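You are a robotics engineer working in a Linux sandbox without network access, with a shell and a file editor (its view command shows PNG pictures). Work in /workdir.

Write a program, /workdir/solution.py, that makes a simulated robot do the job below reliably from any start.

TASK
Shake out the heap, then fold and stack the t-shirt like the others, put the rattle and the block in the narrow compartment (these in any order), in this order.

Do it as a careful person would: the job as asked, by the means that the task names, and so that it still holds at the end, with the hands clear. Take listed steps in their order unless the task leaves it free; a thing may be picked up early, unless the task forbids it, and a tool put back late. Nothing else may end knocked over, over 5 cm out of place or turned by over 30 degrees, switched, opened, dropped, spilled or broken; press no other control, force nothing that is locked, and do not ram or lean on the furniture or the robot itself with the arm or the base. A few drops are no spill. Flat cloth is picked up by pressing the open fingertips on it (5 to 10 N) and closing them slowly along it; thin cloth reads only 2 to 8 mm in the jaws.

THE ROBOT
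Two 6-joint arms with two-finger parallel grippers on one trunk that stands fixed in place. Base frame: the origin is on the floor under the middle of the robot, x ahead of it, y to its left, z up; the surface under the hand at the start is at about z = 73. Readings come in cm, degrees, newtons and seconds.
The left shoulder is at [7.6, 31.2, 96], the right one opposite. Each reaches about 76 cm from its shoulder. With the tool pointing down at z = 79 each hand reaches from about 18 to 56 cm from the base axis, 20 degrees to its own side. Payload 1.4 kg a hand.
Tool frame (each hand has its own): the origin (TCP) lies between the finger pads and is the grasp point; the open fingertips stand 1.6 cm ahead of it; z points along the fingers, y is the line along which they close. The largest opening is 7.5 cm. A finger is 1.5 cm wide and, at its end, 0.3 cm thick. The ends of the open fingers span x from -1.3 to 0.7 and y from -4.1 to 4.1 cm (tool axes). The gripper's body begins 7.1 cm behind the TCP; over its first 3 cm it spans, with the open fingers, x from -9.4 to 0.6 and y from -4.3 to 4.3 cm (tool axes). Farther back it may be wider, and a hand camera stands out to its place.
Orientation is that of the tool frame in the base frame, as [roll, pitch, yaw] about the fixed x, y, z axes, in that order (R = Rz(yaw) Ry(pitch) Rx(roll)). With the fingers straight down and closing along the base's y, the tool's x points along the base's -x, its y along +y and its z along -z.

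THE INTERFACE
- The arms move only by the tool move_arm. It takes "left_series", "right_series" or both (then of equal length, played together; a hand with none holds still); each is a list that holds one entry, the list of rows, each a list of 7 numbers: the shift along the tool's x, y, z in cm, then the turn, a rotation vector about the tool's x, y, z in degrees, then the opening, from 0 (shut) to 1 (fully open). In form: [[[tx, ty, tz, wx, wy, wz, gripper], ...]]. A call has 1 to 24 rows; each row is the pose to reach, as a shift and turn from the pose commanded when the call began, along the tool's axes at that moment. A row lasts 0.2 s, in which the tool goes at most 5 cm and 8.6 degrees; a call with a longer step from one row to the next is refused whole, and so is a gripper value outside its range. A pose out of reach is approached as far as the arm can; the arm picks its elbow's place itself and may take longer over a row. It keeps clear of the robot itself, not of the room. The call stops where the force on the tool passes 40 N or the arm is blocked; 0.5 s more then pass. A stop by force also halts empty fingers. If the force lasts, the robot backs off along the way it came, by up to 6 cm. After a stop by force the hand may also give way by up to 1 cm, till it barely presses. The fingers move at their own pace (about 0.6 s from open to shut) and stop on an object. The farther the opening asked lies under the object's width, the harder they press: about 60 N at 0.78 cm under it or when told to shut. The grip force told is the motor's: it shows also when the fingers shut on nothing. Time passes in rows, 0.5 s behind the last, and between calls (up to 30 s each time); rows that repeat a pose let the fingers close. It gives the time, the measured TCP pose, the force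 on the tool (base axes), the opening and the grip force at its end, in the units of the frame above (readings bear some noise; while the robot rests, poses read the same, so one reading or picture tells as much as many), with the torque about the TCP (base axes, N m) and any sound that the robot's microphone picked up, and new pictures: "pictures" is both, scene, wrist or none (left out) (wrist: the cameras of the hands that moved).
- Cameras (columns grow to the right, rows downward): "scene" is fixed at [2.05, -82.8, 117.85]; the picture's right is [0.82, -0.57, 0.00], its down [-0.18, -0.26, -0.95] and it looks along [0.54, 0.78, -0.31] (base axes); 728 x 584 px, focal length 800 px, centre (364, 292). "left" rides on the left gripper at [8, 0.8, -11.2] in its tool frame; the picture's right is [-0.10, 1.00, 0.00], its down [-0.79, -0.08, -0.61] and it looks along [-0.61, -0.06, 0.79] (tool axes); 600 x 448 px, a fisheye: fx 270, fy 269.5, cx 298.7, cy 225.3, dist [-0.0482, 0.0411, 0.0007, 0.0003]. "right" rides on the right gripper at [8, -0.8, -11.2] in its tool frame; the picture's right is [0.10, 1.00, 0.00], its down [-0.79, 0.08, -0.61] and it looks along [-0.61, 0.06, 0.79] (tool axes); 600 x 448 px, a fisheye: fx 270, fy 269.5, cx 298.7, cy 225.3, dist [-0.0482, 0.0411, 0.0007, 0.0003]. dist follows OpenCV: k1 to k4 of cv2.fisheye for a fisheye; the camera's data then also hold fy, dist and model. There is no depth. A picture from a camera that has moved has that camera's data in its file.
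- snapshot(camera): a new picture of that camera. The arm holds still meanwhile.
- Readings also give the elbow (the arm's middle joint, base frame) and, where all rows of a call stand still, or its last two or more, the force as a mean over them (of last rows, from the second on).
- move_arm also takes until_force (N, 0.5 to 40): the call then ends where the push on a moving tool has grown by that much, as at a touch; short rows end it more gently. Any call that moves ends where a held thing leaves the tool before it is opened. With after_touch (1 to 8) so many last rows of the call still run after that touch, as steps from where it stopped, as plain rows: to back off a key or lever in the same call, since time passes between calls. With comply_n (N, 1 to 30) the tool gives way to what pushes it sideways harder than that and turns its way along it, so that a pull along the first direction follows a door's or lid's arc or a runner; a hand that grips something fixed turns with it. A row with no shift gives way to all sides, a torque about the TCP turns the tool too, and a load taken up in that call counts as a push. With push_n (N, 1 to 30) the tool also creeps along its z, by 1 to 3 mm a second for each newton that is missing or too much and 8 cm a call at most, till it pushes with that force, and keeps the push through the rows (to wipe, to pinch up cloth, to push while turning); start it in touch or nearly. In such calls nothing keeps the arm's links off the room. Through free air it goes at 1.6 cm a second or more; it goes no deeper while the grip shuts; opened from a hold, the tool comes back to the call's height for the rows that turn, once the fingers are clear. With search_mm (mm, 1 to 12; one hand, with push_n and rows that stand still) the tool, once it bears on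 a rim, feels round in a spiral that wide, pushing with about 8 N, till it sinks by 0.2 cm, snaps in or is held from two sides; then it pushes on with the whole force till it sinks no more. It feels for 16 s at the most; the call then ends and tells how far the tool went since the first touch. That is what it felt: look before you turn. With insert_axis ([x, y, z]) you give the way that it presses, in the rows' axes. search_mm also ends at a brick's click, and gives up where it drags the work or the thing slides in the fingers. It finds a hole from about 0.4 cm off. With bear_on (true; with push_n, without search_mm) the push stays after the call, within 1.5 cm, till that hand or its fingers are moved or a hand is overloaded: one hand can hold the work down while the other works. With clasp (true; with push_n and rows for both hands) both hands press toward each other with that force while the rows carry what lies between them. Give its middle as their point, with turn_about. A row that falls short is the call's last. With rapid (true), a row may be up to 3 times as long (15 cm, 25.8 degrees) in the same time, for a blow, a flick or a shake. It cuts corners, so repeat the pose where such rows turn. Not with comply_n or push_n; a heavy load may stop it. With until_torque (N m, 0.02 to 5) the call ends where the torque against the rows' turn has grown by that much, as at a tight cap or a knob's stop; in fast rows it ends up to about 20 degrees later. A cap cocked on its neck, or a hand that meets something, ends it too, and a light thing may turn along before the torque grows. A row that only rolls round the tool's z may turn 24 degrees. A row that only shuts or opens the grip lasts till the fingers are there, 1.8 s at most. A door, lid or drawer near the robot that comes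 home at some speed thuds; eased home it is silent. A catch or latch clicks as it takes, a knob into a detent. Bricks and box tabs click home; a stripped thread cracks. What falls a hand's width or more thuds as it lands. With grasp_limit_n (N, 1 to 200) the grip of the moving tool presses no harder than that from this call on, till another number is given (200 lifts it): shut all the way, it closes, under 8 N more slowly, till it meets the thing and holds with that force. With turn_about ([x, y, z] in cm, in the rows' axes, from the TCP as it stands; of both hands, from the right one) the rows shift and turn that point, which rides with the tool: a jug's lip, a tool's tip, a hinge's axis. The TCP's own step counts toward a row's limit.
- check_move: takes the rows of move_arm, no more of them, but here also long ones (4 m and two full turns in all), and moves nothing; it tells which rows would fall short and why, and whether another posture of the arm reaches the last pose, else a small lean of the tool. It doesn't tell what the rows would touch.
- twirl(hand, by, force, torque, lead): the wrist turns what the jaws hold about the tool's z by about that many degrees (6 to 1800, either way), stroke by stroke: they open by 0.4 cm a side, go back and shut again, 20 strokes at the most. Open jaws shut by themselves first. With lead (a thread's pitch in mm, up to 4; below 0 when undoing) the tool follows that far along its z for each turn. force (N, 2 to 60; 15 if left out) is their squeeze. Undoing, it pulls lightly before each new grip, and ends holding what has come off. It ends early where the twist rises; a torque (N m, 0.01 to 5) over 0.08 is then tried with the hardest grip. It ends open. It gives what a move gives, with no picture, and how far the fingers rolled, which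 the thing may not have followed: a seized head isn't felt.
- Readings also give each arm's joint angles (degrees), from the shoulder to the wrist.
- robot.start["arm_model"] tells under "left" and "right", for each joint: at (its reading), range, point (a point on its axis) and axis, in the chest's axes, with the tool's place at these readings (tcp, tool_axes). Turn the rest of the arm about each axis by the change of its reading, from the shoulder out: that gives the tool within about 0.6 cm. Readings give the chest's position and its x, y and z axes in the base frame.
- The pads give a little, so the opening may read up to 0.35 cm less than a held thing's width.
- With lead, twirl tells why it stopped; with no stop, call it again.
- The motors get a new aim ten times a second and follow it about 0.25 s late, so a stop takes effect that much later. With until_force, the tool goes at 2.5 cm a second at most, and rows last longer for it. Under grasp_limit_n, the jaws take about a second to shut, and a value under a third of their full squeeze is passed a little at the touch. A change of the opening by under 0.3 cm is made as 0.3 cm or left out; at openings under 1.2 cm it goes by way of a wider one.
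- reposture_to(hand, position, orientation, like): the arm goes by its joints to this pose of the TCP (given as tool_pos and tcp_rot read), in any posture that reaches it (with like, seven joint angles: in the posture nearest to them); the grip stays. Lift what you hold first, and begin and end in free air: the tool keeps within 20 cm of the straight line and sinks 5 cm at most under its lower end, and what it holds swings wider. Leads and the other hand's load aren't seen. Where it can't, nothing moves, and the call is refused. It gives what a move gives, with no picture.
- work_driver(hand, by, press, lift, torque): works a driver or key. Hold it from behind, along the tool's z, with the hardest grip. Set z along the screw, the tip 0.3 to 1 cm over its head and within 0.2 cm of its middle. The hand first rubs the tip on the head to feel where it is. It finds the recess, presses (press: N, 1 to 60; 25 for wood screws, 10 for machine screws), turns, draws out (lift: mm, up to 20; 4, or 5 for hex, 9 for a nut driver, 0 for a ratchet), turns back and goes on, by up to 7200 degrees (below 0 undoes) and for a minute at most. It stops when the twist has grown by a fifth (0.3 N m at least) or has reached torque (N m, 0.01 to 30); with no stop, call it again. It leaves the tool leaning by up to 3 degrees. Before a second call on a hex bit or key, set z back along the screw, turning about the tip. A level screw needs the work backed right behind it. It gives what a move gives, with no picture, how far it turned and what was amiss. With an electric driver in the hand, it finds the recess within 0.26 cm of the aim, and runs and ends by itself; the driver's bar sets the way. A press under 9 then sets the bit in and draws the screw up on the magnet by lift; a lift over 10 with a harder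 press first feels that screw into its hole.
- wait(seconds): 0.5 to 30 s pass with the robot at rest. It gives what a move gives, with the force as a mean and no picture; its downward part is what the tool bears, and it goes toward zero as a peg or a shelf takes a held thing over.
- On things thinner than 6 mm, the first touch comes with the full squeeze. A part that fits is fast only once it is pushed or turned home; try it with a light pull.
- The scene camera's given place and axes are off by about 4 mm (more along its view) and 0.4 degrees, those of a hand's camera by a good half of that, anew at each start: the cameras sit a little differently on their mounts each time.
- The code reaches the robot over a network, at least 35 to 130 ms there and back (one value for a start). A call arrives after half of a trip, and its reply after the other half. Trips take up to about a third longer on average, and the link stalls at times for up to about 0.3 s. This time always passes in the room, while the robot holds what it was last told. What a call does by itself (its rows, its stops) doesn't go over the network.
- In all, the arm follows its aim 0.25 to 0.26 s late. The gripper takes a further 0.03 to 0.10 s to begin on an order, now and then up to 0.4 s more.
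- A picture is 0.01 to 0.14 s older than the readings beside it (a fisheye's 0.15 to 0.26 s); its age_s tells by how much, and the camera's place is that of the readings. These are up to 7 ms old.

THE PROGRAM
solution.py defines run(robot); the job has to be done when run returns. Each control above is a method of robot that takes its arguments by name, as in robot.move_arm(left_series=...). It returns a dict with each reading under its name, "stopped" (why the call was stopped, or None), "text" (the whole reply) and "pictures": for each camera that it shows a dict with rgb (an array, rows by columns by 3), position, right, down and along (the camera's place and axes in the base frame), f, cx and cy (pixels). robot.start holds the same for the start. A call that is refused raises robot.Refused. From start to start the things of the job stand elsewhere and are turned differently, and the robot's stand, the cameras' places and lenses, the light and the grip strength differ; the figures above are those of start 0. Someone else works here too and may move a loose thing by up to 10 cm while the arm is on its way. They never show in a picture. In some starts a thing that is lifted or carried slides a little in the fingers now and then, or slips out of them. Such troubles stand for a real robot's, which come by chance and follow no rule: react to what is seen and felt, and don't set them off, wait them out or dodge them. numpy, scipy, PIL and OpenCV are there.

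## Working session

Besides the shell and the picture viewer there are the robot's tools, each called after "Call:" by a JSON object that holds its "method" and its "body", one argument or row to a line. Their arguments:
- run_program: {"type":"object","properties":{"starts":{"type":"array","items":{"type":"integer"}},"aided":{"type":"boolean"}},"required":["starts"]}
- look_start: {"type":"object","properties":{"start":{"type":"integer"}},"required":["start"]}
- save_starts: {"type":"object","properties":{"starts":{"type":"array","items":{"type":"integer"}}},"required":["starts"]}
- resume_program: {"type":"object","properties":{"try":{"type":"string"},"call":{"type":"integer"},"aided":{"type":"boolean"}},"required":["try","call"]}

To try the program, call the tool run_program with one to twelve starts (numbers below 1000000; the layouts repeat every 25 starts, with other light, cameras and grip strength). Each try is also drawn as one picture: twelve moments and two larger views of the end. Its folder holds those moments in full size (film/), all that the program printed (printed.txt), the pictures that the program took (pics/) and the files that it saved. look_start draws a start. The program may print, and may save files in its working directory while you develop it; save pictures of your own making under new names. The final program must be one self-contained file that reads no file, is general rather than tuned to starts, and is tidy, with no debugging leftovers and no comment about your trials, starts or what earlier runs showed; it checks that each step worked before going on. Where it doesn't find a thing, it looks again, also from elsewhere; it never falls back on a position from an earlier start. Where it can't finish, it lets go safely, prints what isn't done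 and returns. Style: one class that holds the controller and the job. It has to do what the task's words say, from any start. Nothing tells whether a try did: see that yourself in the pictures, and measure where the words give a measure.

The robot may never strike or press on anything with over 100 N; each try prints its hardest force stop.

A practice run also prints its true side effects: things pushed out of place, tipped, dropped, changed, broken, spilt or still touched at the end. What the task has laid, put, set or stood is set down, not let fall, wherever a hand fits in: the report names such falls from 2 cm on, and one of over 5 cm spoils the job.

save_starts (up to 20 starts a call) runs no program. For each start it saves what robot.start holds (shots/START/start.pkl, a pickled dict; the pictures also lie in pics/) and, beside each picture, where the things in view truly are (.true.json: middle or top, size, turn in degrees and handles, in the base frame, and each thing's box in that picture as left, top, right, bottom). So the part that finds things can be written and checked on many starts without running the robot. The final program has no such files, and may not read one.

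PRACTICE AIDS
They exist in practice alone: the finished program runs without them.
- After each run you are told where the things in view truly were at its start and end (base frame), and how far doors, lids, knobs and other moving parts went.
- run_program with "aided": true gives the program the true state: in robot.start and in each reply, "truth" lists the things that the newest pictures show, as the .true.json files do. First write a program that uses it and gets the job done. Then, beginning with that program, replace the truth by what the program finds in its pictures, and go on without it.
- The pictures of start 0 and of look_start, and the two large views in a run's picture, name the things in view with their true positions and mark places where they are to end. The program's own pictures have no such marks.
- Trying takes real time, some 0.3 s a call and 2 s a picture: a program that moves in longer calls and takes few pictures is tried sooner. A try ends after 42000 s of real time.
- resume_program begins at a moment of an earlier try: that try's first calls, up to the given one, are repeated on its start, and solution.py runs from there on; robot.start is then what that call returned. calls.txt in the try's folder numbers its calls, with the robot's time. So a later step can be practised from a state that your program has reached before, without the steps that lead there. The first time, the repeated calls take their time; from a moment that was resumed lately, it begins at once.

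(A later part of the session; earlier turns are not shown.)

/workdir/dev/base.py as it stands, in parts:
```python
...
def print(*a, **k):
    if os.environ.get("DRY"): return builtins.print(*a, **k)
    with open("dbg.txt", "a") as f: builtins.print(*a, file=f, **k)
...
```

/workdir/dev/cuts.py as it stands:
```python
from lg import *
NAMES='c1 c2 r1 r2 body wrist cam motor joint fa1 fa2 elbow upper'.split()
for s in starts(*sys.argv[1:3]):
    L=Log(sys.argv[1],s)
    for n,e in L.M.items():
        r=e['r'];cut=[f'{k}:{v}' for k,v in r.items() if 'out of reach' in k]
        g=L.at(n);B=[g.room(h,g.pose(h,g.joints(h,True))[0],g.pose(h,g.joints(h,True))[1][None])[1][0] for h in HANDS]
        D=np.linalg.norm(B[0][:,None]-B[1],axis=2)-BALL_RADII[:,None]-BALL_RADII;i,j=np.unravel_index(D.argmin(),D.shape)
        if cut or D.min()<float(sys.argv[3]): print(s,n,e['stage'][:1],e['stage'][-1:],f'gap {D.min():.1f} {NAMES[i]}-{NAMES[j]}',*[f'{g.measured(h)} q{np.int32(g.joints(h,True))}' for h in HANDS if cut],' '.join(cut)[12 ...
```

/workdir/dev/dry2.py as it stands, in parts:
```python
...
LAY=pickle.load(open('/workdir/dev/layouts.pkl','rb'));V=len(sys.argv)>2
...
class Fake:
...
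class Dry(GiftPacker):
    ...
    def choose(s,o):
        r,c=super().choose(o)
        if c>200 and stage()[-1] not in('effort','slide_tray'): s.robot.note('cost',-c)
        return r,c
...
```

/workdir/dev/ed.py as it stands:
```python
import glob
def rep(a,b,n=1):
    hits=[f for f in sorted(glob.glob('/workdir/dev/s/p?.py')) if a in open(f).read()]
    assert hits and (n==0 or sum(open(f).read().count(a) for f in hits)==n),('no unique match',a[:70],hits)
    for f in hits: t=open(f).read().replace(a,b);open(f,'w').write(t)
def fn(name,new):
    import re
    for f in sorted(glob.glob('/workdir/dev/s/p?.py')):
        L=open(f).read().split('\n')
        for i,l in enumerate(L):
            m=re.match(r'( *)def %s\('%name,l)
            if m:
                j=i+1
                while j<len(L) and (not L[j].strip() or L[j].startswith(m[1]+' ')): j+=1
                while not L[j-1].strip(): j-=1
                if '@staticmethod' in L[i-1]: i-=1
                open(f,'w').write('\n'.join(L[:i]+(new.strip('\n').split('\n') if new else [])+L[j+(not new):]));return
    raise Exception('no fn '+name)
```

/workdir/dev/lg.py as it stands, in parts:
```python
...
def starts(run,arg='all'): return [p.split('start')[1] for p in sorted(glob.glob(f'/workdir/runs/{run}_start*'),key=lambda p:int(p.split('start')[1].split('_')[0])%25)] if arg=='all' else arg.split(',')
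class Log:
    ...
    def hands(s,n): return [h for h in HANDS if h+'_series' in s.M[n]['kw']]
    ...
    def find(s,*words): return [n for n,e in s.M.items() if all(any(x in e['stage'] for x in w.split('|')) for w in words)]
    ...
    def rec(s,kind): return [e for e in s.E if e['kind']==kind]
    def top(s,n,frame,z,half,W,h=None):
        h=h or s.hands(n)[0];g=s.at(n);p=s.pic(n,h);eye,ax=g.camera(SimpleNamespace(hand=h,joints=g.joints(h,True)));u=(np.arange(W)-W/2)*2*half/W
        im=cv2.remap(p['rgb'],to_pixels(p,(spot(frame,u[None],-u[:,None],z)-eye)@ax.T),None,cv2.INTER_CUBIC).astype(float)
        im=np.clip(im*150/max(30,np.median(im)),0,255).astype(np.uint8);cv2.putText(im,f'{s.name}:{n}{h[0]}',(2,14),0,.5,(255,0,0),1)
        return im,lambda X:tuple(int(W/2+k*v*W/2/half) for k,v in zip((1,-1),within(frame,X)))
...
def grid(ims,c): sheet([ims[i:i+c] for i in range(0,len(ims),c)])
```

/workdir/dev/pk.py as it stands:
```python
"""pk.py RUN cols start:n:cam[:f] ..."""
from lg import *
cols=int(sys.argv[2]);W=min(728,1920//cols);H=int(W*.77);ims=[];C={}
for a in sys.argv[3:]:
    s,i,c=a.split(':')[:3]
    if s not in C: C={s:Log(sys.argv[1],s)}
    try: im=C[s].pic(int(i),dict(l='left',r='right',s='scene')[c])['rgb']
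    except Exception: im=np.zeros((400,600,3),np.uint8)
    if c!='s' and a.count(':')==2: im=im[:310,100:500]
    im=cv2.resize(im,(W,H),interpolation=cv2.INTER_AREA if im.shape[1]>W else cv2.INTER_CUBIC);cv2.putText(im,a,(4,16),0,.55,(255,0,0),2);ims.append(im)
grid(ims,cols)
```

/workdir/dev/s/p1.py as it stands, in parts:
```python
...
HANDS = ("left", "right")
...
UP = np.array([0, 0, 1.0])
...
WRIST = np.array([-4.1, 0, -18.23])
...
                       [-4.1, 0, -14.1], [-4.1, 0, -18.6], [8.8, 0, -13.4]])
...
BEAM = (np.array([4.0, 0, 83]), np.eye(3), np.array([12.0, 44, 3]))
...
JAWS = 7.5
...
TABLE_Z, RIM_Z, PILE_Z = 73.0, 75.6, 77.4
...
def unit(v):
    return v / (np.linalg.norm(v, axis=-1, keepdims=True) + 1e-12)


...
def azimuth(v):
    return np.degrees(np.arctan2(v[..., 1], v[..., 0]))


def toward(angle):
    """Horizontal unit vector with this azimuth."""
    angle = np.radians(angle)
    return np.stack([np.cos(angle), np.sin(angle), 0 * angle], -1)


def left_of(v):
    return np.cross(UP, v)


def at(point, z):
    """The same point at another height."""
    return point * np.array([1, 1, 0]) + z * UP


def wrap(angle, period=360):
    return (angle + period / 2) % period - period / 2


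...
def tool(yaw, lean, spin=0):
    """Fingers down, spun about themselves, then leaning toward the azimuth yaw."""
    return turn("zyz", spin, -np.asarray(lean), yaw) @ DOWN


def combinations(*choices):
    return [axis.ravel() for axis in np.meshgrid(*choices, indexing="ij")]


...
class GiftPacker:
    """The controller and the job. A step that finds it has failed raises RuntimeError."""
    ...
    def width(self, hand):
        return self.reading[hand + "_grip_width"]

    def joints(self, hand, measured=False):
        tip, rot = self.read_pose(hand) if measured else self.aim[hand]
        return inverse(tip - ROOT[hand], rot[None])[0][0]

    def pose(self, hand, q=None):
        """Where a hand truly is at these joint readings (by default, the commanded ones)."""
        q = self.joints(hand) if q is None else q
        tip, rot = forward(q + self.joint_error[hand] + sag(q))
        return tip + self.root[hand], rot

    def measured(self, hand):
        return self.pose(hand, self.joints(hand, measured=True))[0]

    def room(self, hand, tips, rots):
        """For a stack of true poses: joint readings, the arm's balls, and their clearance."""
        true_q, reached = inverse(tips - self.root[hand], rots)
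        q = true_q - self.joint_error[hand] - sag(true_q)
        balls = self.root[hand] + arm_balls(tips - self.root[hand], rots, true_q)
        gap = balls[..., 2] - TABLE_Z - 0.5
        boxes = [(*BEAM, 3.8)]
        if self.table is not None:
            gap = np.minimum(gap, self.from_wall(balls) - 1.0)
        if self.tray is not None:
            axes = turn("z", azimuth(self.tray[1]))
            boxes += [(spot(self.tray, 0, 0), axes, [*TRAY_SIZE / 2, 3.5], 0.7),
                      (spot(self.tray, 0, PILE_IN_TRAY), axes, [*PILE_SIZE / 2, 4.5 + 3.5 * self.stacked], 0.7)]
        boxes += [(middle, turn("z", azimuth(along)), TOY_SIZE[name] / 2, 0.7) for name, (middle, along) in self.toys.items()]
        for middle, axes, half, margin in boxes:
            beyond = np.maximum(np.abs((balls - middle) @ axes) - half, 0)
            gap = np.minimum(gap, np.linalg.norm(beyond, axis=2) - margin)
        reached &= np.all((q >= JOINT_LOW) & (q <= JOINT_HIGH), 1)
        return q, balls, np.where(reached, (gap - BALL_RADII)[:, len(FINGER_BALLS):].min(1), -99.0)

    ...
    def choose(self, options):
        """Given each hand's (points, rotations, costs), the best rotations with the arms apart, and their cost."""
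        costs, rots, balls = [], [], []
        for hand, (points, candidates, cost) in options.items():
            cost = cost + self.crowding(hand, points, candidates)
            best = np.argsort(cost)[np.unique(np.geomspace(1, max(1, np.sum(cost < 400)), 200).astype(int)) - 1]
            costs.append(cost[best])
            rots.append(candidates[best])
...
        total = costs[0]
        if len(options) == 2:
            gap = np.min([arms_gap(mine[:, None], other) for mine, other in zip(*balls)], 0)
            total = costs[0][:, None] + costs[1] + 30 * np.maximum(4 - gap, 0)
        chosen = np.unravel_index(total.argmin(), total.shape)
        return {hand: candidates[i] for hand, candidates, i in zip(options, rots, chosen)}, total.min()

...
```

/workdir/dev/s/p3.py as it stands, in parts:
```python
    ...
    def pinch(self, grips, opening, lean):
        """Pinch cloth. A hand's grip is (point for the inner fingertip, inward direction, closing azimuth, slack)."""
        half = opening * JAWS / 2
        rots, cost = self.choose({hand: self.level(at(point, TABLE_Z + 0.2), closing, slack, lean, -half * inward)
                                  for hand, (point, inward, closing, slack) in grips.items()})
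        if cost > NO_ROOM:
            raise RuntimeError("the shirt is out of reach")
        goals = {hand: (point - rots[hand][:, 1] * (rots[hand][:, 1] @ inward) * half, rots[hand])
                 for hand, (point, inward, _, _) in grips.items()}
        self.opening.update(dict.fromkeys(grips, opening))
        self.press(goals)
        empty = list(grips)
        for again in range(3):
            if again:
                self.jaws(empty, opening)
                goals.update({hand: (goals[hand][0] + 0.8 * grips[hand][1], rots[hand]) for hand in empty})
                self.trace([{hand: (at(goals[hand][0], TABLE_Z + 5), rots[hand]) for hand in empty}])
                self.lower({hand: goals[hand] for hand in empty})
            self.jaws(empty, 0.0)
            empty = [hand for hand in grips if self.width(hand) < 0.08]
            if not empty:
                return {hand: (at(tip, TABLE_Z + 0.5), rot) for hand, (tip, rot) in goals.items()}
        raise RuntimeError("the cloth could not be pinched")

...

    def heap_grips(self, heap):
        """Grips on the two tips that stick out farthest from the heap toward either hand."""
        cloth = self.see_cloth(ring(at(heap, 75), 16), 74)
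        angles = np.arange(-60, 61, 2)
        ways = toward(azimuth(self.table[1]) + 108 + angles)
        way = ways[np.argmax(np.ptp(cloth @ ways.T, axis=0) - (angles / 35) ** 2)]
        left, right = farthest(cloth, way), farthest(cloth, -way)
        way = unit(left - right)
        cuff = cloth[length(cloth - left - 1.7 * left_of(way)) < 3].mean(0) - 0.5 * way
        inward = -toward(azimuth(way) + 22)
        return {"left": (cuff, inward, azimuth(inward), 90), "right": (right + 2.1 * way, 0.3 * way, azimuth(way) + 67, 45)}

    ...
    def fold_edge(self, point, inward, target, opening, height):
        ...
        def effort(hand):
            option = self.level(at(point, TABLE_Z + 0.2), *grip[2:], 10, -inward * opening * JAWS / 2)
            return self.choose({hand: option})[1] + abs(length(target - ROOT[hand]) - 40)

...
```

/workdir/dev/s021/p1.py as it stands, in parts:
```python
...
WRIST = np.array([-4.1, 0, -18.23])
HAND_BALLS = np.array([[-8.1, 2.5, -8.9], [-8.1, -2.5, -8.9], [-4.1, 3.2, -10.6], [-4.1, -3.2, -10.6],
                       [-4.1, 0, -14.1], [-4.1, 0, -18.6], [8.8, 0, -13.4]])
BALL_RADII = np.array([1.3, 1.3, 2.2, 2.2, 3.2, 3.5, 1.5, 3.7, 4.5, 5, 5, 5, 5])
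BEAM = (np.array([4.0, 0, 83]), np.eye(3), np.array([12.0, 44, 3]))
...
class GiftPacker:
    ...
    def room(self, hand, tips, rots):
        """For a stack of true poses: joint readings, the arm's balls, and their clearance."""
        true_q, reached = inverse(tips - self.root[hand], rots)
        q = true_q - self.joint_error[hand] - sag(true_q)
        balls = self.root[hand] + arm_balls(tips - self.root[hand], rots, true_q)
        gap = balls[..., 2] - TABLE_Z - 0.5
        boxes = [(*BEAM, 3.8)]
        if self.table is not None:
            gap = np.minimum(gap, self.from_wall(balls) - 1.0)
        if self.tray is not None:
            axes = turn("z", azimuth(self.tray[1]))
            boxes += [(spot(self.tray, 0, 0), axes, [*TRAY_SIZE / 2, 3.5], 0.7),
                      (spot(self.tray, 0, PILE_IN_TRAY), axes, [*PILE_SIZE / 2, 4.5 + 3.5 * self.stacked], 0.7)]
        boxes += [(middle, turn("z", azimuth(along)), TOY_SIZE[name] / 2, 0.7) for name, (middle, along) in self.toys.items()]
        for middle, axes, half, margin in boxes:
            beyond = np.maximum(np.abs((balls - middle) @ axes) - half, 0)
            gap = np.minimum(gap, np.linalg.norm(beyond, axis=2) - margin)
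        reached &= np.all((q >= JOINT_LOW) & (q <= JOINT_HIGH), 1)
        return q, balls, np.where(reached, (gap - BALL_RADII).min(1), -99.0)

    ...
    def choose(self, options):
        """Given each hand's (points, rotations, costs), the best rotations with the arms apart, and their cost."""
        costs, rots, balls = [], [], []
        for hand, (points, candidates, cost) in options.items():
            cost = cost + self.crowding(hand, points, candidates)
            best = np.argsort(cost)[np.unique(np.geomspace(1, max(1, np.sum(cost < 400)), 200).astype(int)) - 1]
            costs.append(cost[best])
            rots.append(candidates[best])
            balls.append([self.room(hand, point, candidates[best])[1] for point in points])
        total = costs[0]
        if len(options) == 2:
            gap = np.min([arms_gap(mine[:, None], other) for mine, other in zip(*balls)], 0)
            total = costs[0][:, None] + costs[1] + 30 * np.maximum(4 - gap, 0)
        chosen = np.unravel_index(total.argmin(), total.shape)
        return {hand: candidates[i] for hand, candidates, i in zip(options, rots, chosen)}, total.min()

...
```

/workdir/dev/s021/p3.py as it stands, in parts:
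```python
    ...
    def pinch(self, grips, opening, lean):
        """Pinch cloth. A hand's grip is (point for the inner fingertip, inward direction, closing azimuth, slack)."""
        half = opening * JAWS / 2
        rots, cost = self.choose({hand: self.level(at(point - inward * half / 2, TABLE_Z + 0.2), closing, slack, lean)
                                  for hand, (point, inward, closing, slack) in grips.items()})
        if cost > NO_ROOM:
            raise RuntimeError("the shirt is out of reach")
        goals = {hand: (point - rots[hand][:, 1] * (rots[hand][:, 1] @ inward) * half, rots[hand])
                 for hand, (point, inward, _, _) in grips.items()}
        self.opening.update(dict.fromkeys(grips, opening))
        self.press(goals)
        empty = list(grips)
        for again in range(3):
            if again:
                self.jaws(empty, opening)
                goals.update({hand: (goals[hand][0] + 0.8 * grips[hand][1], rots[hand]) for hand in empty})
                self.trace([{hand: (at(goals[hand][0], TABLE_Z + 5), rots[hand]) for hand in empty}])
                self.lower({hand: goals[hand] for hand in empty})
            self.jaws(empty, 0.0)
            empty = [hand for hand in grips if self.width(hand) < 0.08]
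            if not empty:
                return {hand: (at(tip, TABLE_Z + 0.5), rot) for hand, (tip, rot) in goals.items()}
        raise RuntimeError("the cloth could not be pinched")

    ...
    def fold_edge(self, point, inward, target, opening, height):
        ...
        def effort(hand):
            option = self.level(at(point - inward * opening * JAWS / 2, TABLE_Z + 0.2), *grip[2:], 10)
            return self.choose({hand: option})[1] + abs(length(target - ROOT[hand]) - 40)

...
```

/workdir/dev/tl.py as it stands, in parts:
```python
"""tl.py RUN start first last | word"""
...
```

View /tmp/v.png

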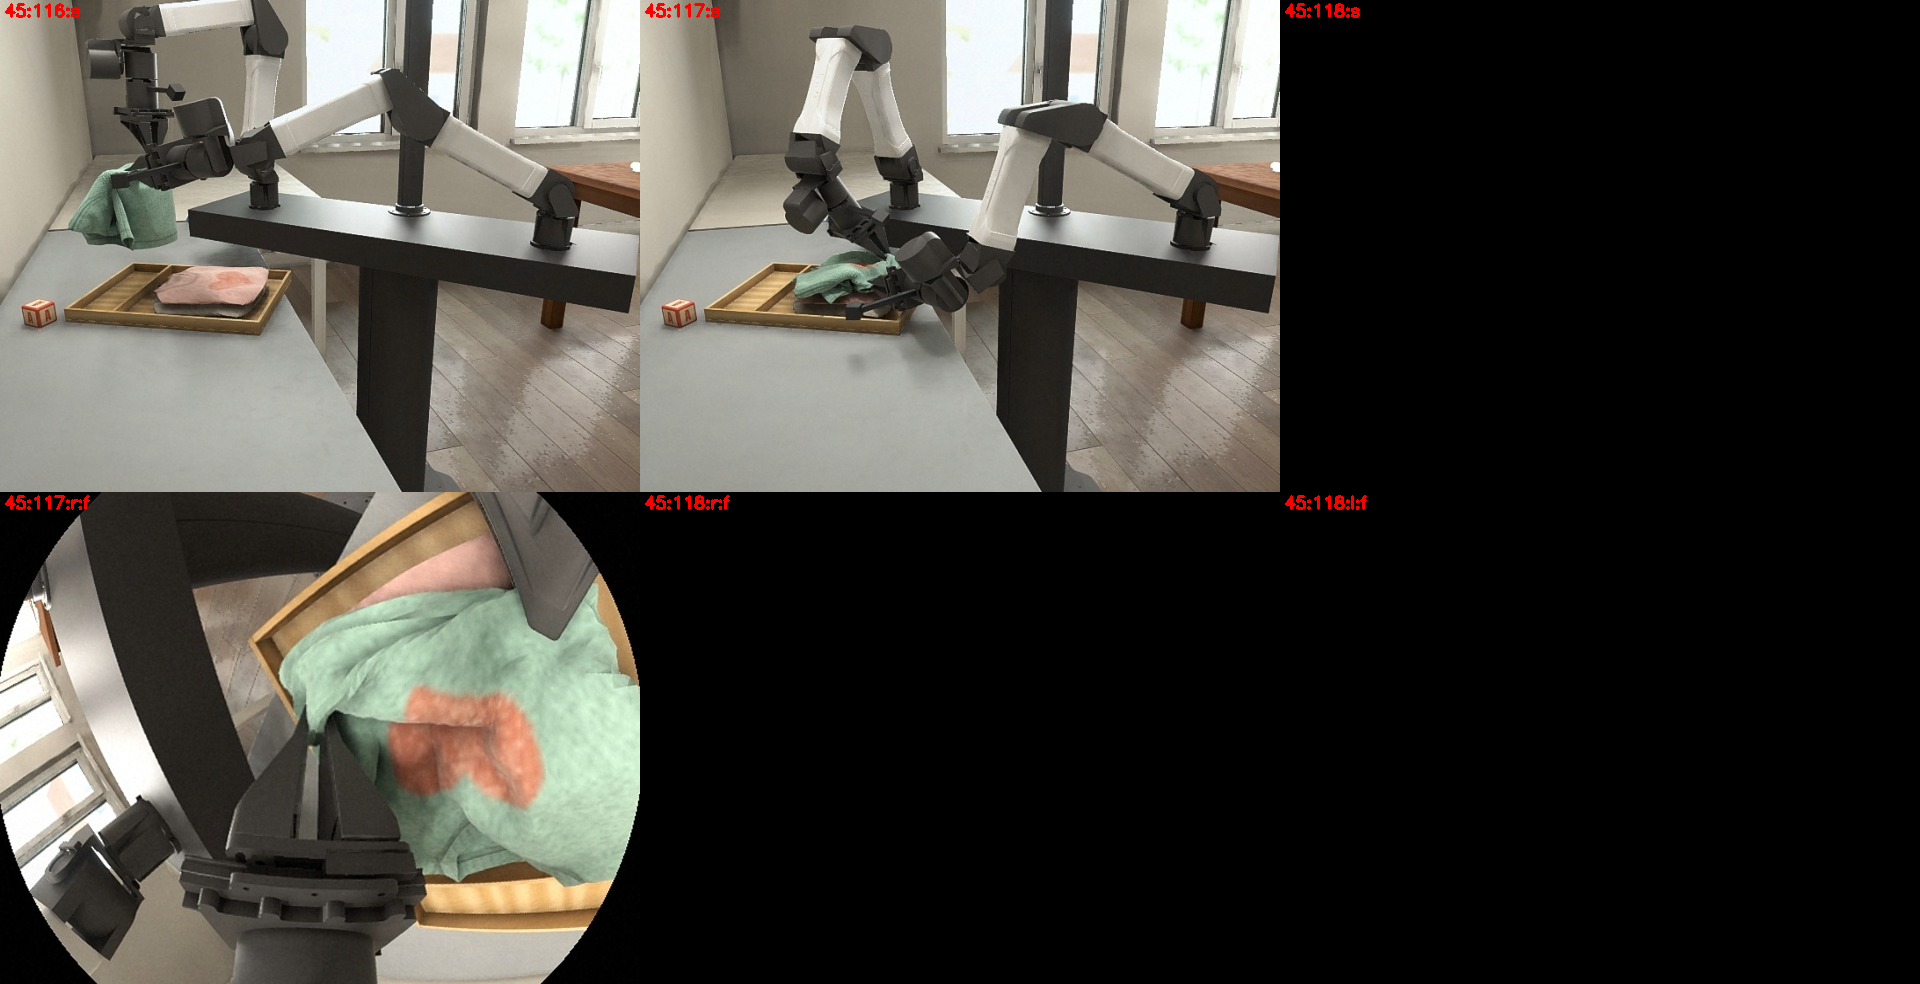

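```bash
cd /workdir/dev; python - <<'E'
from ed import *
rep('''HAND_BALLS = np.array([[-8.1, 2.5, -8.9], [-8.1, -2.5, -8.9], [-4.1, 3.2, -10.6], [-4.1, -3.2, -10.6],
                       [-4.1, 0, -14.1], [-4.1, 0, -18.6], [8.8, 0, -13.4]])
BALL_RADII = np.array([1.3, 1.3, 2.2, 2.2, 3.2, 3.5, 1.5, 3.7, 4.5, 5, 5, 5, 5])''',
'''FINGER_BALLS = np.array([[-2, 2.8, -5], [-2, -2.8, -5]])
HAND_BALLS = np.array([*FINGER_BALLS, [-8.1, 2.5, -8.9], [-8.1, -2.5, -8.9], [-4.1, 3.2, -10.6], [-4.1, -3.2, -10.6],
                       [-4.1, 0, -14.1], [-4.1, 0, -18.6], [8.8, 0, -13.4]])
BALL_RADII = np.array([1.8, 1.8, 1.3, 1.3, 2.2, 2.2, 3.2, 3.5, 1.5, 3.7, 4.5, 5, 5, 5, 5])''')
rep("(gap - BALL_RADII).min(1)","(gap - BALL_RADII)[:, len(FINGER_BALLS):].min(1)")
rep("balls.append([self.room(hand, point, candidates[best])[1] for point in points])",
    "balls.append([self.room(hand, point[best] if point.ndim > 1 else point, candidates[best])[1] for point in points])")
fn('level','''
    @staticmethod
    def level(point, closing, slack, lean, outward=0 * UP):
        """Options for jaws that close level, about along the azimuth closing, with their middle outward of a point."""
        side, off, leans = combinations((90, -90), range(-slack, slack + 1, 5), range(-30, 43, 4))
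        rots = tool(closing + side + off, leans)
        tips = point + rots[:, :, 1] * (rots[:, :, 1] @ outward)[:, None]
        return [tips, tips + 7.3 * UP], rots, 0.5 * np.abs(leans - lean) + 60 * (off / max(slack, 1)) ** 2
''')
rep("self.level(at(point - inward * half / 2, TABLE_Z + 0.2), closing, slack, lean)","self.level(at(point, TABLE_Z + 0.2), closing, slack, lean, -half * inward)")
rep("self.level(at(point - inward * opening * JAWS / 2, TABLE_Z + 0.2), *grip[2:], 10)","self.level(at(point, TABLE_Z + 0.2), *grip[2:], 10, -inward * opening * JAWS / 2)")
E
cat > pm.py <<'E'
from dry2 import *
L=LAY[15];r=Fake(L['start']);g=r.g=Dry(r)
def c(mid,a,d,half):
    al=toward(a);pts=sorted([mid+k*d/2*left_of(al) for k in (1,-1)],key=lambda p:-p[1])
    rots,cost=GiftPacker.choose(g,{h:g.level(at(p,73.2),a,30,33,-half*al) for h,p in zip(HANDS,pts)})
    R=rots['right'];yaw=wrap(azimuth(R[:,1])-90-a);lean=np.degrees(np.arcsin(-R[2,0]))
    return '%4d(%4d,%3d)'%(min(cost,9999),yaw,lean)
for a in (10,20,30,40,50):
    print('angle',a)
    for x in (28,34,40,46,52,58): print(x,*[c(np.array([x,y,0.]),a,11.5,3) for y in (0,-6,-12,-18,-24,-30,-36)])
E
python pm.py
```

```text
angle 10
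28   56(  90, 34)   56(  90, 34)   57(  90, 34)   59(  90, 34)   62(  85, 30)   74(  80, 18)   75( -85,-10)
34   11(  90, 34)   11(  90, 34)   12(  90, 34)   13(  90, 34)   15(  90, 30)   27(  80, 26)   33( -90,-13)
40   12(  90, 34)   12(  90, 34)   13(  90, 34)   13(  90, 34)   15(  90, 30)   20(  85, 26) 9936( -95,-21)
46   13(  90, 34)   13(  90, 34)   13(  90, 34)   14(  90, 34)   14(  90, 34)   21(  85, 30) 9934( -85,-18)
52   13(  90, 34)   13(  90, 34)   14(  90, 34)   14(  90, 34)   19(  90, 34) 9916(  85, 34) 9929(  75, 34)
58   15(  85, 34)   14(  90, 34)   15(  90, 34)   25(  90, 30) 9917(  85, 30) 9955(  80, 26) 9989(  60, 34)
angle 20
28  124(  90, 34)  169(  95, 42)  171(  95, 42)  177(  90, 30)  183(  85, 22)  191( -89,-13)  190( -89,-13)
34   11(  90, 34)   11(  90, 34)   12(  90, 34)   13(  90, 30)   22(  80, 30)   30( -90,-18)   33( -90,-18)
40   12(  90, 34)   12(  90, 34)   13(  90, 34)   14(  90, 30)   20(  85, 26)   34( -85,-14) 9931( -85,-18)
46   13(  90, 34)   13(  90, 34)   13(  90, 34)   14(  90, 34)   20(  85, 26)   33(  75, 30) 9931( -90,-18)
52   13(  90, 34)   14(  90, 34)   14(  90, 34)   14(  90, 34)   18(  85, 30) 9951(-100,-18) 9966(-105,-18)
58   40(  70, 38)   27(  75, 34)   27(  75, 34)   28(  85, 18) 9945(  70, 34) 9999(-120,-30) 9999( -90, 26)
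angle 30
28  220( -95,-26)  220( -80,-26)  253(  85, 42)  305(  80, 34)  319( -85,-30)  335( -84,-26)  357( -89,-13)
34   12(  90, 34)   12(  90, 34)   13(  90, 34)   20(  85, 26)   32( -89,-18)   32( -84,-13)   32( -89,-13)
40   12(  90, 34)   12(  90, 34)   13(  90, 30)   19(  85, 26)   34( -84,-13)   33( -85,-22) 9929( -89,-18)
46   13(  90, 34)   13(  90, 34)   14(  90, 30)   19(  80, 34)   31( -89,-18)   33( -84,-13) 9947(-105,-22)
52   15(  85, 30)   15(  85, 34)   15(  85, 34)   20(  80, 34)   31(  75, 30) 9961(-109,-21) 9999( -89, 26)
58  105(-120,-30)   72(  60, 38)   73(  60, 34)   73(  60, 34) 9999( -89, 26) 9999( -89, 26) 9999( -89, 26)
angle 40
28  217( -94,-26)  216( -94,-26)  331(  80, 38)  408( -80,-30)  405( -80,-30)  441( -90,-22)  486( -90,-13)
34   27(  90, 34)   28(  90, 34)   33(  85, 26)   45( -90,-18)   44( -90,-18)   45( -85,-18)   58( -94,-13)
40   12(  90, 34)   13(  90, 30)   19(  80, 34)   33( -90,-13)   32( -85,-18)   32( -85,-13) 9929( -90,-18)
46   13(  90, 34)   14(  85, 34)   22(  80, 30)   30( -90,-18)   31( -85,-18)   33( -90,-13) 9975(-115,-22)
52   54(  65, 34)   27(  85, 18)   26(  80, 26)   34(  75, 26)   75(-109,-13) 9999( -90, 26) 9999( -90, 26)
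58  129( -60, 33)  114( -59, 26)   93(  90, -6)   96(  85, -2) 9999( -90, 26) 9999( -90, 26) 9999( -90, 26)
angle 50
28  223( -85,-22)  231(-100,-26)  346( -85,-22)  523( -80,-30)  500( -90,-18)  544( -95,-13)  646( -80, -6)
34   59(  85, 34)   64(  80, 34)   77( -90,-22)   76( -90,-22)   80( -85,-30)   89( -90,-14)   88( -85,-10)
40   14(  85, 34)   22(  80, 30)   33( -85,-18)   31( -90,-18)   31( -90,-18)   32( -90,-14) 9977( -89,-10)
46   18(  85, 26)   25(  80, 26)   36( -85,-10)   33( -90,-14)   32( -90,-14)   45( -85,-10) 9999( -90, 26)
52   91(  95, -6)   81(  85,  6)   49(  75, 18)  100(  75,  6)  110( -60, 26) 9999( -90, 26) 9999( -90, 26)
58  126( -59, 34)  112( -60, 26)  110( -90, 26)  112( -90, 26) 9999( -90, 26) 9999( -85, 26) 9999( -85, 26)
```

```bash
cd /workdir/dev; python tl.py 021 26 64 76 | cut -c1-480; python cuts.py 021 all 3 | cut -c1-250 | head -40
```

```text
26:64 134 smooth.brush |r [29.6 10.9 79.6] d[-0.1 0.1 -0.2] F[0 1 -1] w0.0 q[59 30 121 -16 -1 1]
26:65 136 smooth.brush |r [54. 8.9 74.9] d[0.2 -0.1 0.3] F[-3 -2 1] w0.0 q[35 63 68 5 15 18]
26:66 140 smooth.brush |r [39.6 34.9 79.4] d[-0.4 0.2 -0.4] F[-1 -1 0] w0.0 q[61 77 55 -26 6 31]
26:67 141 smooth.brush.shift |l [62.5 12.4 79.2] d[-0. -0. -0.3] F[-2 0 0] w0.0 q[-7 60 59 31 -42 -54]
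26:68 146 smooth.reach.travel |l [50.6 11.1 97.7] d[0. 0. 0.] F[3 0 1] w0.0 q[-20 38 49 70 -11 -19] |r [51.8 22.8 90.4] d[0. 0. 0.] F[-1 0 0] w0.0 q[50 55 70 -18 1 33] !right hand out of reach, approached as far as the arm can:row 17 (row 17: the arm would meet the other arm; short by 0.7 cm and 2.0 degrees)
26:69 147 smooth.reach.travel |l [50.5 11.1 97.8] d[0. 0. 0.] F[0 0 0] w0.0 q[-20 38 48 71 -11 -19] |r [51.8 22.8 90.4] d[0. 0. 0.] F[0 0 0] w0.0 q[49 55 70 -18 1 33] !left hand out of reach, approached as far as the arm can:row 1 (row 1: the arm would meet the other arm; short by 0.5 cm and 4.0 degrees) !right hand out of reach, approached as far as the arm can:row 1 (row 1: the arm would mee
26:70 148 smooth.reach.travel |l [50.5 11. 97.7] d[0. 0. 0.] F[-1 0 0] w0.0 q[-21 38 49 70 -11 -19] |r [51.8 22.8 90.4] d[0. 0. 0.] F[0 0 0] w0.0 q[50 55 70 -18 1 33] !stopped:stopped in row 2 (left hand): the arm was blocked (arm near the other arm); the commanded pose is now the measured one
26:71 149 let_go.jaws |l [50.5 11.1 97.8] d[0. 0. 0.] F[0 0 0] w5.66 q[-20 38 49 70 -11 -19] |r [51.8 22.8 90.4] d[-0. 0. 0.] F[0 0 0] w5.66 q[50 55 70 -18 1 33]
26:72 150 find_tray.reach.travel |l [50.5 11. 97.8] d[0. -0. 0.] F[0 0 0] w5.66 q[-20 38 49 70 -11 -19] |r [51.8 22.8 90.5] d[0. -0. 0.1] F[1 2 0] w0.0 q[49 55 70 -18 1 33] !stopped:stopped in row 1 (left hand): the arm was blocked (arm near the other arm); the commanded pose is now the measured one !left hand out of reach, approached as far as the arm can:row 1 (row 1: the arm would meet the other
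26 68 ['smooth'] ['travel'] gap 3.1 c2-fa1 [50.6 11.1 97.7] q[-20  38  49  70 -11 -19] [51.8 22.8 90.4] q[ 50  55  70 -18   1  33] ut of reach, approached as far as the arm can:row 17 (row 17: the arm would meet the other arm; short by 0.7 cm and 2.0
26 69 ['smooth'] ['travel'] gap 3.0 c2-fa1 [50.5 11.1 97.8] q[-20  38  48  71 -11 -19] [51.8 22.8 90.4] q[ 49  55  70 -18   1  33] t of reach, approached as far as the arm can:row 1 (row 1: the arm would meet the other arm; short by 0.5 cm and 4.0 de
26 72 ['find_tray'] ['travel'] gap 3.0 c2-fa1 [50.5 11.  97.8] q[-20  38  49  70 -11 -19] [51.8 22.8 90.5] q[ 49  55  70 -18   1  33] t of reach, approached as far as the arm can:row 1 (row 1: the arm would meet the other arm; short by 0.9 cm and 4.0
31 109 ['fold_in_half'] ['travel'] gap 1.5 c2-joint 
31 110 ['fold_in_half'] ['lower'] gap 0.9 c2-joint 
31 111 ['let_go'] ['jaws'] gap 0.7 c2-joint 
31 113 ['let_go'] ['shift'] gap 1.4 c2-joint 
13 57 ['smooth'] ['brush'] gap 8.0 fa1-fa2 [ 50.1 -17.7  74. ] q[-49  65  67  -4   5   4] [ 16.3 -20.1  78.4] q[ 10  33 130  63  36 105] ut of reach, approached as far as the arm can:row 16 (row 16: the arm would meet the robot's body; short by 1.5 c
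13 58 ['smooth'] ['brush'] gap 8.0 fa1-fa2 [ 50.2 -17.7  74. ] q[-48  65  67  -4   5   4] [ 16.3 -20.1  78.4] q[ 10  33 130  63  36 105] ut of reach, approached as far as the arm can:row 1 (row 1: the arm would meet the robot's body; short by 0.8 cm 
13 59 ['smooth'] ['brush'] gap 8.0 fa1-fa2 [ 50.2 -17.7  74. ] q[-48  65  67  -4   5   4] [ 16.3 -20.1  78.4] q[ 10  33 130  63  36 105] ut of reach, approached as far as the arm can:row 1 (row 1: the arm would meet the robot's body; short by 0.6 cm 
13 61 ['smooth'] ['shift'] gap 8.0 fa1-fa2 [ 48.4 -15.5  78.8] q[-48  57  67  10   5   4] [ 16.3 -20.1  78.4] q[ 10  33 130  63  36 105] ut of reach, approached as far as the arm can:row 1 (row 1: the arm would meet the robot's body; short by 1.3 cm 
13 62 ['smooth'] ['shift'] gap 8.0 fa1-fa2 [ 48.4 -15.5  78.8] q[-48  57  67  10   5   4] [ 16.3 -20.1  78.4] q[ 10  33 130  63  36 105] ut of reach, approached as far as the arm can:row 1 (row 1: the arm would meet the robot's body; short by 1.2 cm 
13 63 ['smooth'] ['shift'] gap 8.0 fa1-fa2 [ 48.4 -15.5  78.9] q[-48  57  67  10   5   4] [ 16.3 -20.1  78.4] q[ 10  33 130  63  36 105] ut of reach, approached as far as the arm can:row 1 (row 1: the arm would meet the robot's body; short by 0.9 cm 
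40 96 ['fold_in_half'] ['lower'] gap 2.9 r2-joint 
40 98 ['fold_in_half'] ['jaws'] gap 2.6 r2-joint 
40 99 ['fold_in_half'] ['pinch'] gap 2.1 r2-joint 
40 100 ['fold_in_half'] ['lower'] gap 2.8 r2-joint 
40 101 ['fold_in_half'] ['jaws'] gap 2.8 r2-joint 
40 119 ['stack'] ['travel'] gap 1.0 c2-joint 
40 120 ['stack'] ['lower'] gap 1.5 c2-joint 
40 121 ['stack'] ['jaws'] gap 1.8 c2-joint 
40 122 ['let_go'] ['let_go'] gap 1.8 c2-joint 
40 123 ['let_go'] ['jaws'] gap 1.6 c2-joint 
40 124 ['let_go'] ['shift'] gap 2.4 c2-fa1 
40 125 ['let_go'] ['shift'] gap 1.6 c2-joint 
45 112 ['stack'] ['travel'] gap 2.9 c2-joint 
45 113 ['stack'] ['lower'] gap 2.1 c2-joint 
45 114 ['stack'] ['jaws'] gap 2.0 c2-joint 
```

```bash
cd /workdir/dev; python tl.py 021 23 38 50 | cut -c1-300; python tl.py 021 30 fold_in_half | cut -c1-400;  python tl.py 021 13 42 49 | cut -c1-300; cat ../runs/021_start30/printed.txt
```

```text
23:38 69 pick_heap.reach.travel |l [38.6 18.1 80.7] d[0. -0.3 0.2] F[0 0 0] w4.1 q[-20 25 109 43 13 82] |r [55.3 4.3 80.2] d[-0.2 -0.3 -0.3] F[-2 0 0] w4.1 q[27 76 24 56 32 45]
23:39 71 pick_heap.press.lower |l [38.7 18.3 73.3] d[1.1 -0.5 1.7] F[0 0 13] w4.06 q[-20 34 116 26 13 81] |r [56.1 4.9 74.6] d[2. 1.2 4.1] F[1 -1 6] w4.1 q[26 72 48 28 34 45]
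23:40 72 pick_heap.pinch.jaws |l [39.7 17.8 73.4] d[2.1 -0.9 1.8] F[0 0 7] w0.2 q[-20 34 116 23 13 82] |r [55.5 4.7 73.7] d[1.4 1.1 3.2] F[-1 0 3] w0.2 q[26 73 48 29 35 45]
23:41 77 shake_out |l [53.3 28.4 108.7] d[-0.4 -0.4 -0.3] F[-2 -1 -2] w0.2 q[ 4 17 67 53 -23 -21] |r [34.5 -12. 108.9] d[0.2 0.9 -0.1] F[0 0 -2] w0.2 q[38 1 80 73 -23 -37]
23:42 78 shake_out |l [53.3 28.5 108.7] d[-0.4 -0.3 -0.3] F[2 0 1] w0.2 q[ 4 17 67 53 -23 -22] |r [34.8 -12.2 109.3] d[0.6 0.7 0.3] F[1 1 0] w0.2 q[38 1 79 74 -22 -36]
23:43 84 shake_out |l [50.4 29.3 73.7] d[0.2 -0.3 -0.3] F[0 0 0] w0.2 q[-1 51 81 37 -3 -19] |r [31.7 -10.2 74.2] d[0.3 0.5 0.2] F[1 2 -1] w0.2 q[34 36 111 33 -6 -36]
23:44 85 shake_out.jaws |l [50.4 29.4 73.8] d[0.2 -0.3 -0.2] F[0 0 0] w3.78 q[-1 51 81 37 -3 -20] |r [31.6 -10.5 74.1] d[0.2 0.3 0.1] F[0 0 0] w3.78 q[34 36 111 33 -6 -36]
23:45 86 shake_out |l [51. 31.2 84.6] d[-0. -0.3 -0.4] F[2 0 0] w3.78 q[ 0 44 69 58 -3 -22] |r [30.3 -12.4 84.4] d[-0.3 0.2 -0.6] F[1 2 -1] w3.78 q[33 20 108 53 -6 -35]
23:46 89 smooth.reach.travel |l [26.2 39. 103. ] d[0.2 -0.3 -0. ] F[0 0 0] w3.78 q[22 -18 106 73 0 2] |r [46.4 -0.7 117.1] d[-0.2 0.2 -0.5] F[-2 0 -2] w0.2 q[ 25 24 45 71 14 -103]
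23:47 90 smooth.view_of.look |r [46.4 -0.7 117.1] d[-0.2 0.2 -0.5] F[-1 0 0] w0.2 q[ 25 24 45 71 14 -103]
23:48 91 smooth.view_of.look |r [46.4 -0.7 117.1] d[-0.2 0.2 -0.5] F[0 0 -1] w0.2 q[ 25 24 45 71 15 -103]
23:49 92 smooth.view_of.look |r [46.4 -0.7 117.1] d[-0.2 0.2 -0.5] F[0 0 0] w0.2 q[ 25 24 45 71 15 -103]
23:50 96 smooth.reach.travel |l [38.1 16.9 114.7] d[-0. -0.1 -0.4] F[-1 1 -1] w0.0 q[-41 6 66 79 37 -10] |r [26.1 -39.3 102.9] d[0.1 0. -0.1] F[0 0 -1] w0.2 q[-22 -16 105 74 0 -2]
30:92 191 fold_in_half.reach.travel |l [32.5 12.6 80.7] d[0. -0.2 0.2] F[0 -1 1] w4.88 q[-19 16 126 31 -35 -75] |r [29.4 1.9 80.9] d[0.1 0.1 0.4] F[0 0 0] w4.88 q[49 19 125 4 17 29]
30:93 194 fold_in_half.press.lower |l [32.7 12.6 73.4] d[1. -0.8 1.7] F[0 3 14] w4.88 q[-18 29 131 12 -36 -76] |r [30.1 2.8 73.7] d[1.4 1.9 2.3] F[-2 -5 14] w4.88 q[49 32 130 -18 17 29]
30:94 195 fold_in_half.pinch.jaws |l [33.7 12.2 73.5] d[2. -1.2 1.7] F[0 2 10] w0.29 q[-18 29 131 9 -37 -76] |r [30.8 3.3 73.8] d[2.2 2.4 2.5] F[0 0 8] w0.12 q[48 33 130 -21 17 30]
30:95 196 fold_in_half.turn_over |l [33.7 12.3 79. ] d[0. 0. 0.] F[0 0 -1] w0.27 q[-18 22 123 29 -36 -76] |r [30.7 1.4 78.9] d[0. 0. 0.] F[0 0 0] w0.0 q[47 23 124 1 18 32] !stopped:stopped in row 4 (right hand): the held thing left the tool; the commanded pose is now the measured one
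13:42 90 pick_heap.reach.travel |l [40. -22.1 80.3] d[-0.1 -0.1 -0.2] F[1 -4 0] w4.1 q[-64 71 33 43 32 43] |r [40.3 -43.5 80.8] d[0.1 -0.2 0.3] F[0 0 1] w4.13 q[-21 29 102 47 14 84]
13:43 92 pick_heap.press.lower |l [40.4 -22.5 73.8] d[1.2 -1.9 3.3] F[0 -1 5] w4.1 q[-64 71 50 21 34 43] |r [40.3 -43.3 73.2] d[1.1 -0.4 1.7] F[0 -1 12] w4.13 q[-21 38 108 31 14 84]
13:44 98 pick_heap.pinch.jaws |l [40.4 -22.7 73.8] d[1.2 -2. 3.3] F[0 -1 5] w0.16 q[-64 72 50 21 34 44] |r [39.1 -42.8 73.1] d[-0.1 0.1 1.7] F[-1 1 11] w0.43 q[-21 38 110 32 13 84]
13:45 103 shake_out |l [32.2 -5.3 109.4] d[1.2 -0.5 0.4] F[0 0 -1] w0.08 q[-46 20 55 78 -7 76] |r [65.7 -33.1 108.2] d[-0.6 1.3 -0.8] F[-1 0 0] w0.27 q[-8 30 64 32 30 82]
13:46 105 shake_out |l [32.1 -5.2 109.2] d[1.1 -0.4 0.2] F[0 0 -1] w0.08 q[-46 20 55 77 -7 76] |r [65.6 -33.2 107.6] d[-0.6 1.3 -1.4] F[1 1 0] w0.27 q[-8 29 65 31 30 81]
13:47 110 shake_out |l [30.7 -8.7 74.4] d[1. -0.4 0.4] F[0 1 1] w0.08 q[-51 52 80 42 -4 81] |r [63. -35.7 74.1] d[-0.1 0.6 0.1] F[0 0 0] w0.27 q[0 75 36 56 -6 90]
13:48 111 shake_out.jaws |l [30.4 -8.5 74.2] d[0.6 -0.2 0.2] F[-1 0 1] w3.78 q[-51 52 81 43 -4 81] |r [63.1 -35.8 74.2] d[0. 0.5 0.2] F[0 0 0] w3.74 q[0 75 36 56 -6 90]
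13:49 112 shake_out |l [28.3 -6.4 84.8] d[0.1 0.6 -0.2] F[-1 1 0] w3.78 q[-52 38 80 60 -4 81] |r [64.6 -37.3 84.9] d[0. 0.3 -0.1] F[0 0 0] w3.74 q[-1 64 36 60 -7 91]
variant 30 2.0 14
fold_shirt: a move was stopped: stopped in row 4 (right hand): the held thing left the tool; the commanded pose is now the measured one
EXC ve was stopped: stopped in row 4 (right hand): the held thing left the tool; the commanded pose is now the measured one

pack_toys: a move was stopped: stopped in row 4 (right hand): the force on the tool passed its limit at 40 N (the readings are from after the stop); the commanded pose is now the measured one
```

```bash
cd /workdir/dev; python pk.py 021 4 23:39:r 23:40:r 23:43:r 23:45:r:f 23:43:s 23:45:s 13:46:s 26:46:s 21:46:s 21:46:r 21:48:r:f 21:46:l; python tl.py 021 30 pack_toys | grep -B3 -A1 stopped | cut -c1-200
```

```text
30:145 278 pack_toys.carry_toy.look |r [40.5 -4.5 83. ] d[-0.1 -0.1 0.2] F[0 0 0] w7.48 q[32 23 111 22 -1 -71]
30:146 279 pack_toys.carry_toy.take_toy |r [40.5 -5.2 78.4] d[0.2 0.1 0.3] F[0 0 0] w4.09 q[30 29 115 12 0 -63]
30:147 280 pack_toys.take_toy.settle |r [40.3 -5.2 78.1] d[0.2 0.1 0.3] F[0 0 0] w4.09 q[30 29 115 12 0 -63]
30:148 282 pack_toys.take_toy.shift |r [40.8 -4.7 73.9] d[0. 0. 0.] F[0 0 2] w4.09 q[31 37 114 5 0 -63] !stopped:stopped in row 4 (right hand): the force on the tool passed its limit at 40 N (the read
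30:151 286 pack_toys.reach.travel |r [39.4 -5.6 83. ] d[0.1 0.2 0.2] F[0 1 1] w7.48 q[30 21 114 21 1 -62]
```

View /tmp/v.png

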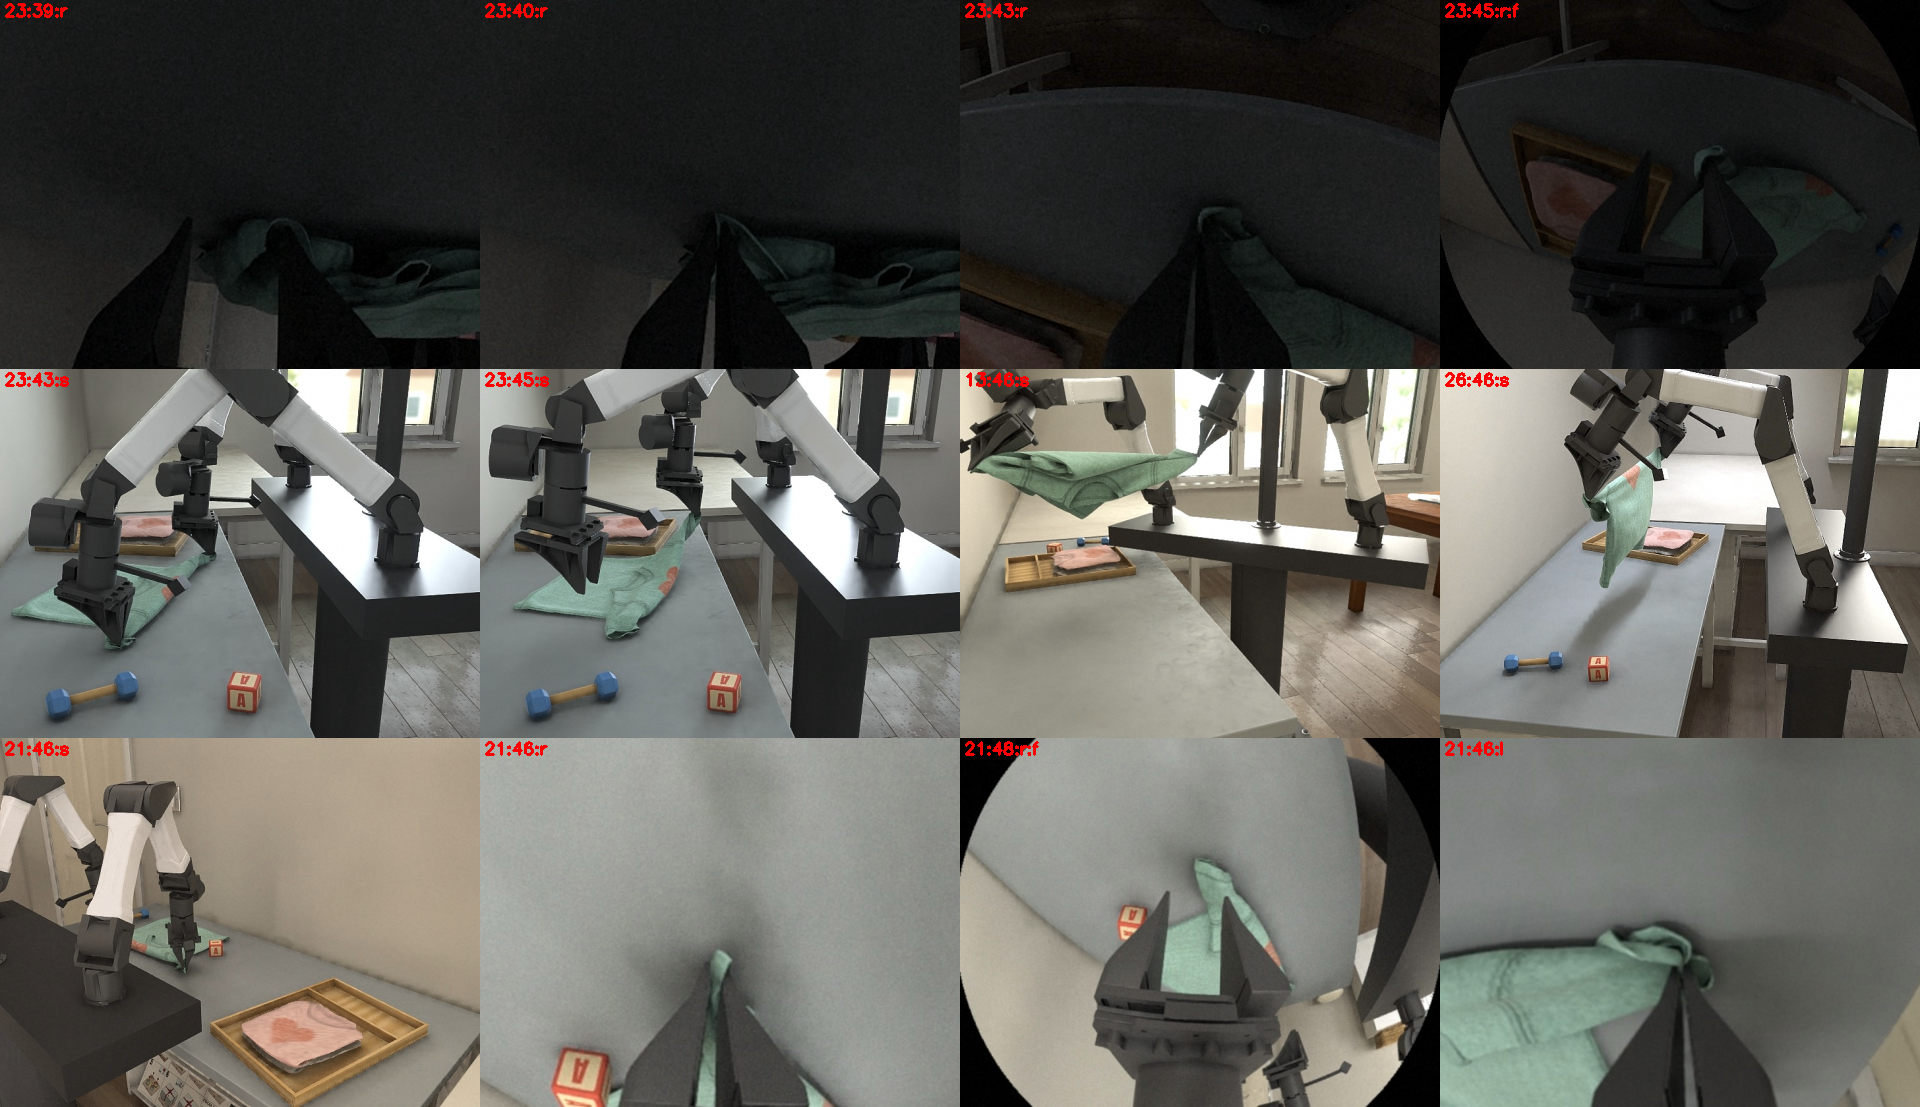

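```bash
cd /workdir/dev; cat > hg.py <<'E'
"""hg.py RUN:starts ...: heap grips, zoomed, in the heap's frame"""
from lg import *
ims=[];H=sys.argv[1]
for a in sys.argv[2:]:
  run,ss=a.split(':')
  for s in starts(run,ss):
    L=Log(run,s);k=[n for n in L.find('pick_heap','lower') if len(L.hands(n))==2]
    if not k: continue
    k=k[0];n=[m for m in L.find('look','pick_heap') if m<k][-1];gr=[e for e in L.rec('heap_grips') if e['n']<k][-1]['out'];way=unit(gr['right'][1])
    im,px=L.top(n,(gr[H][0],-left_of(way)),74,7,270);g=L.at(k);p,R=g.pose(H,g.joints(H,True));y=R[:,1]*g.width(H)/2
    for q in (p-y,p+y): cv2.circle(im,px(q),5,(255,0,0),1)
    g=L.at(k+1);cv2.circle(im,px(g.measured(H)),4,(0,0,255),-1);cv2.circle(im,px(gr[H][0]),2,(255,255,0),-1);cv2.putText(im,'w%.2f'%g.width(H),(2,262),0,.5,(255,0,0),1);ims.append(im)
grid(ims,7)
E
python hg.py right 021:all 020:all
```

```text
(no output)
```

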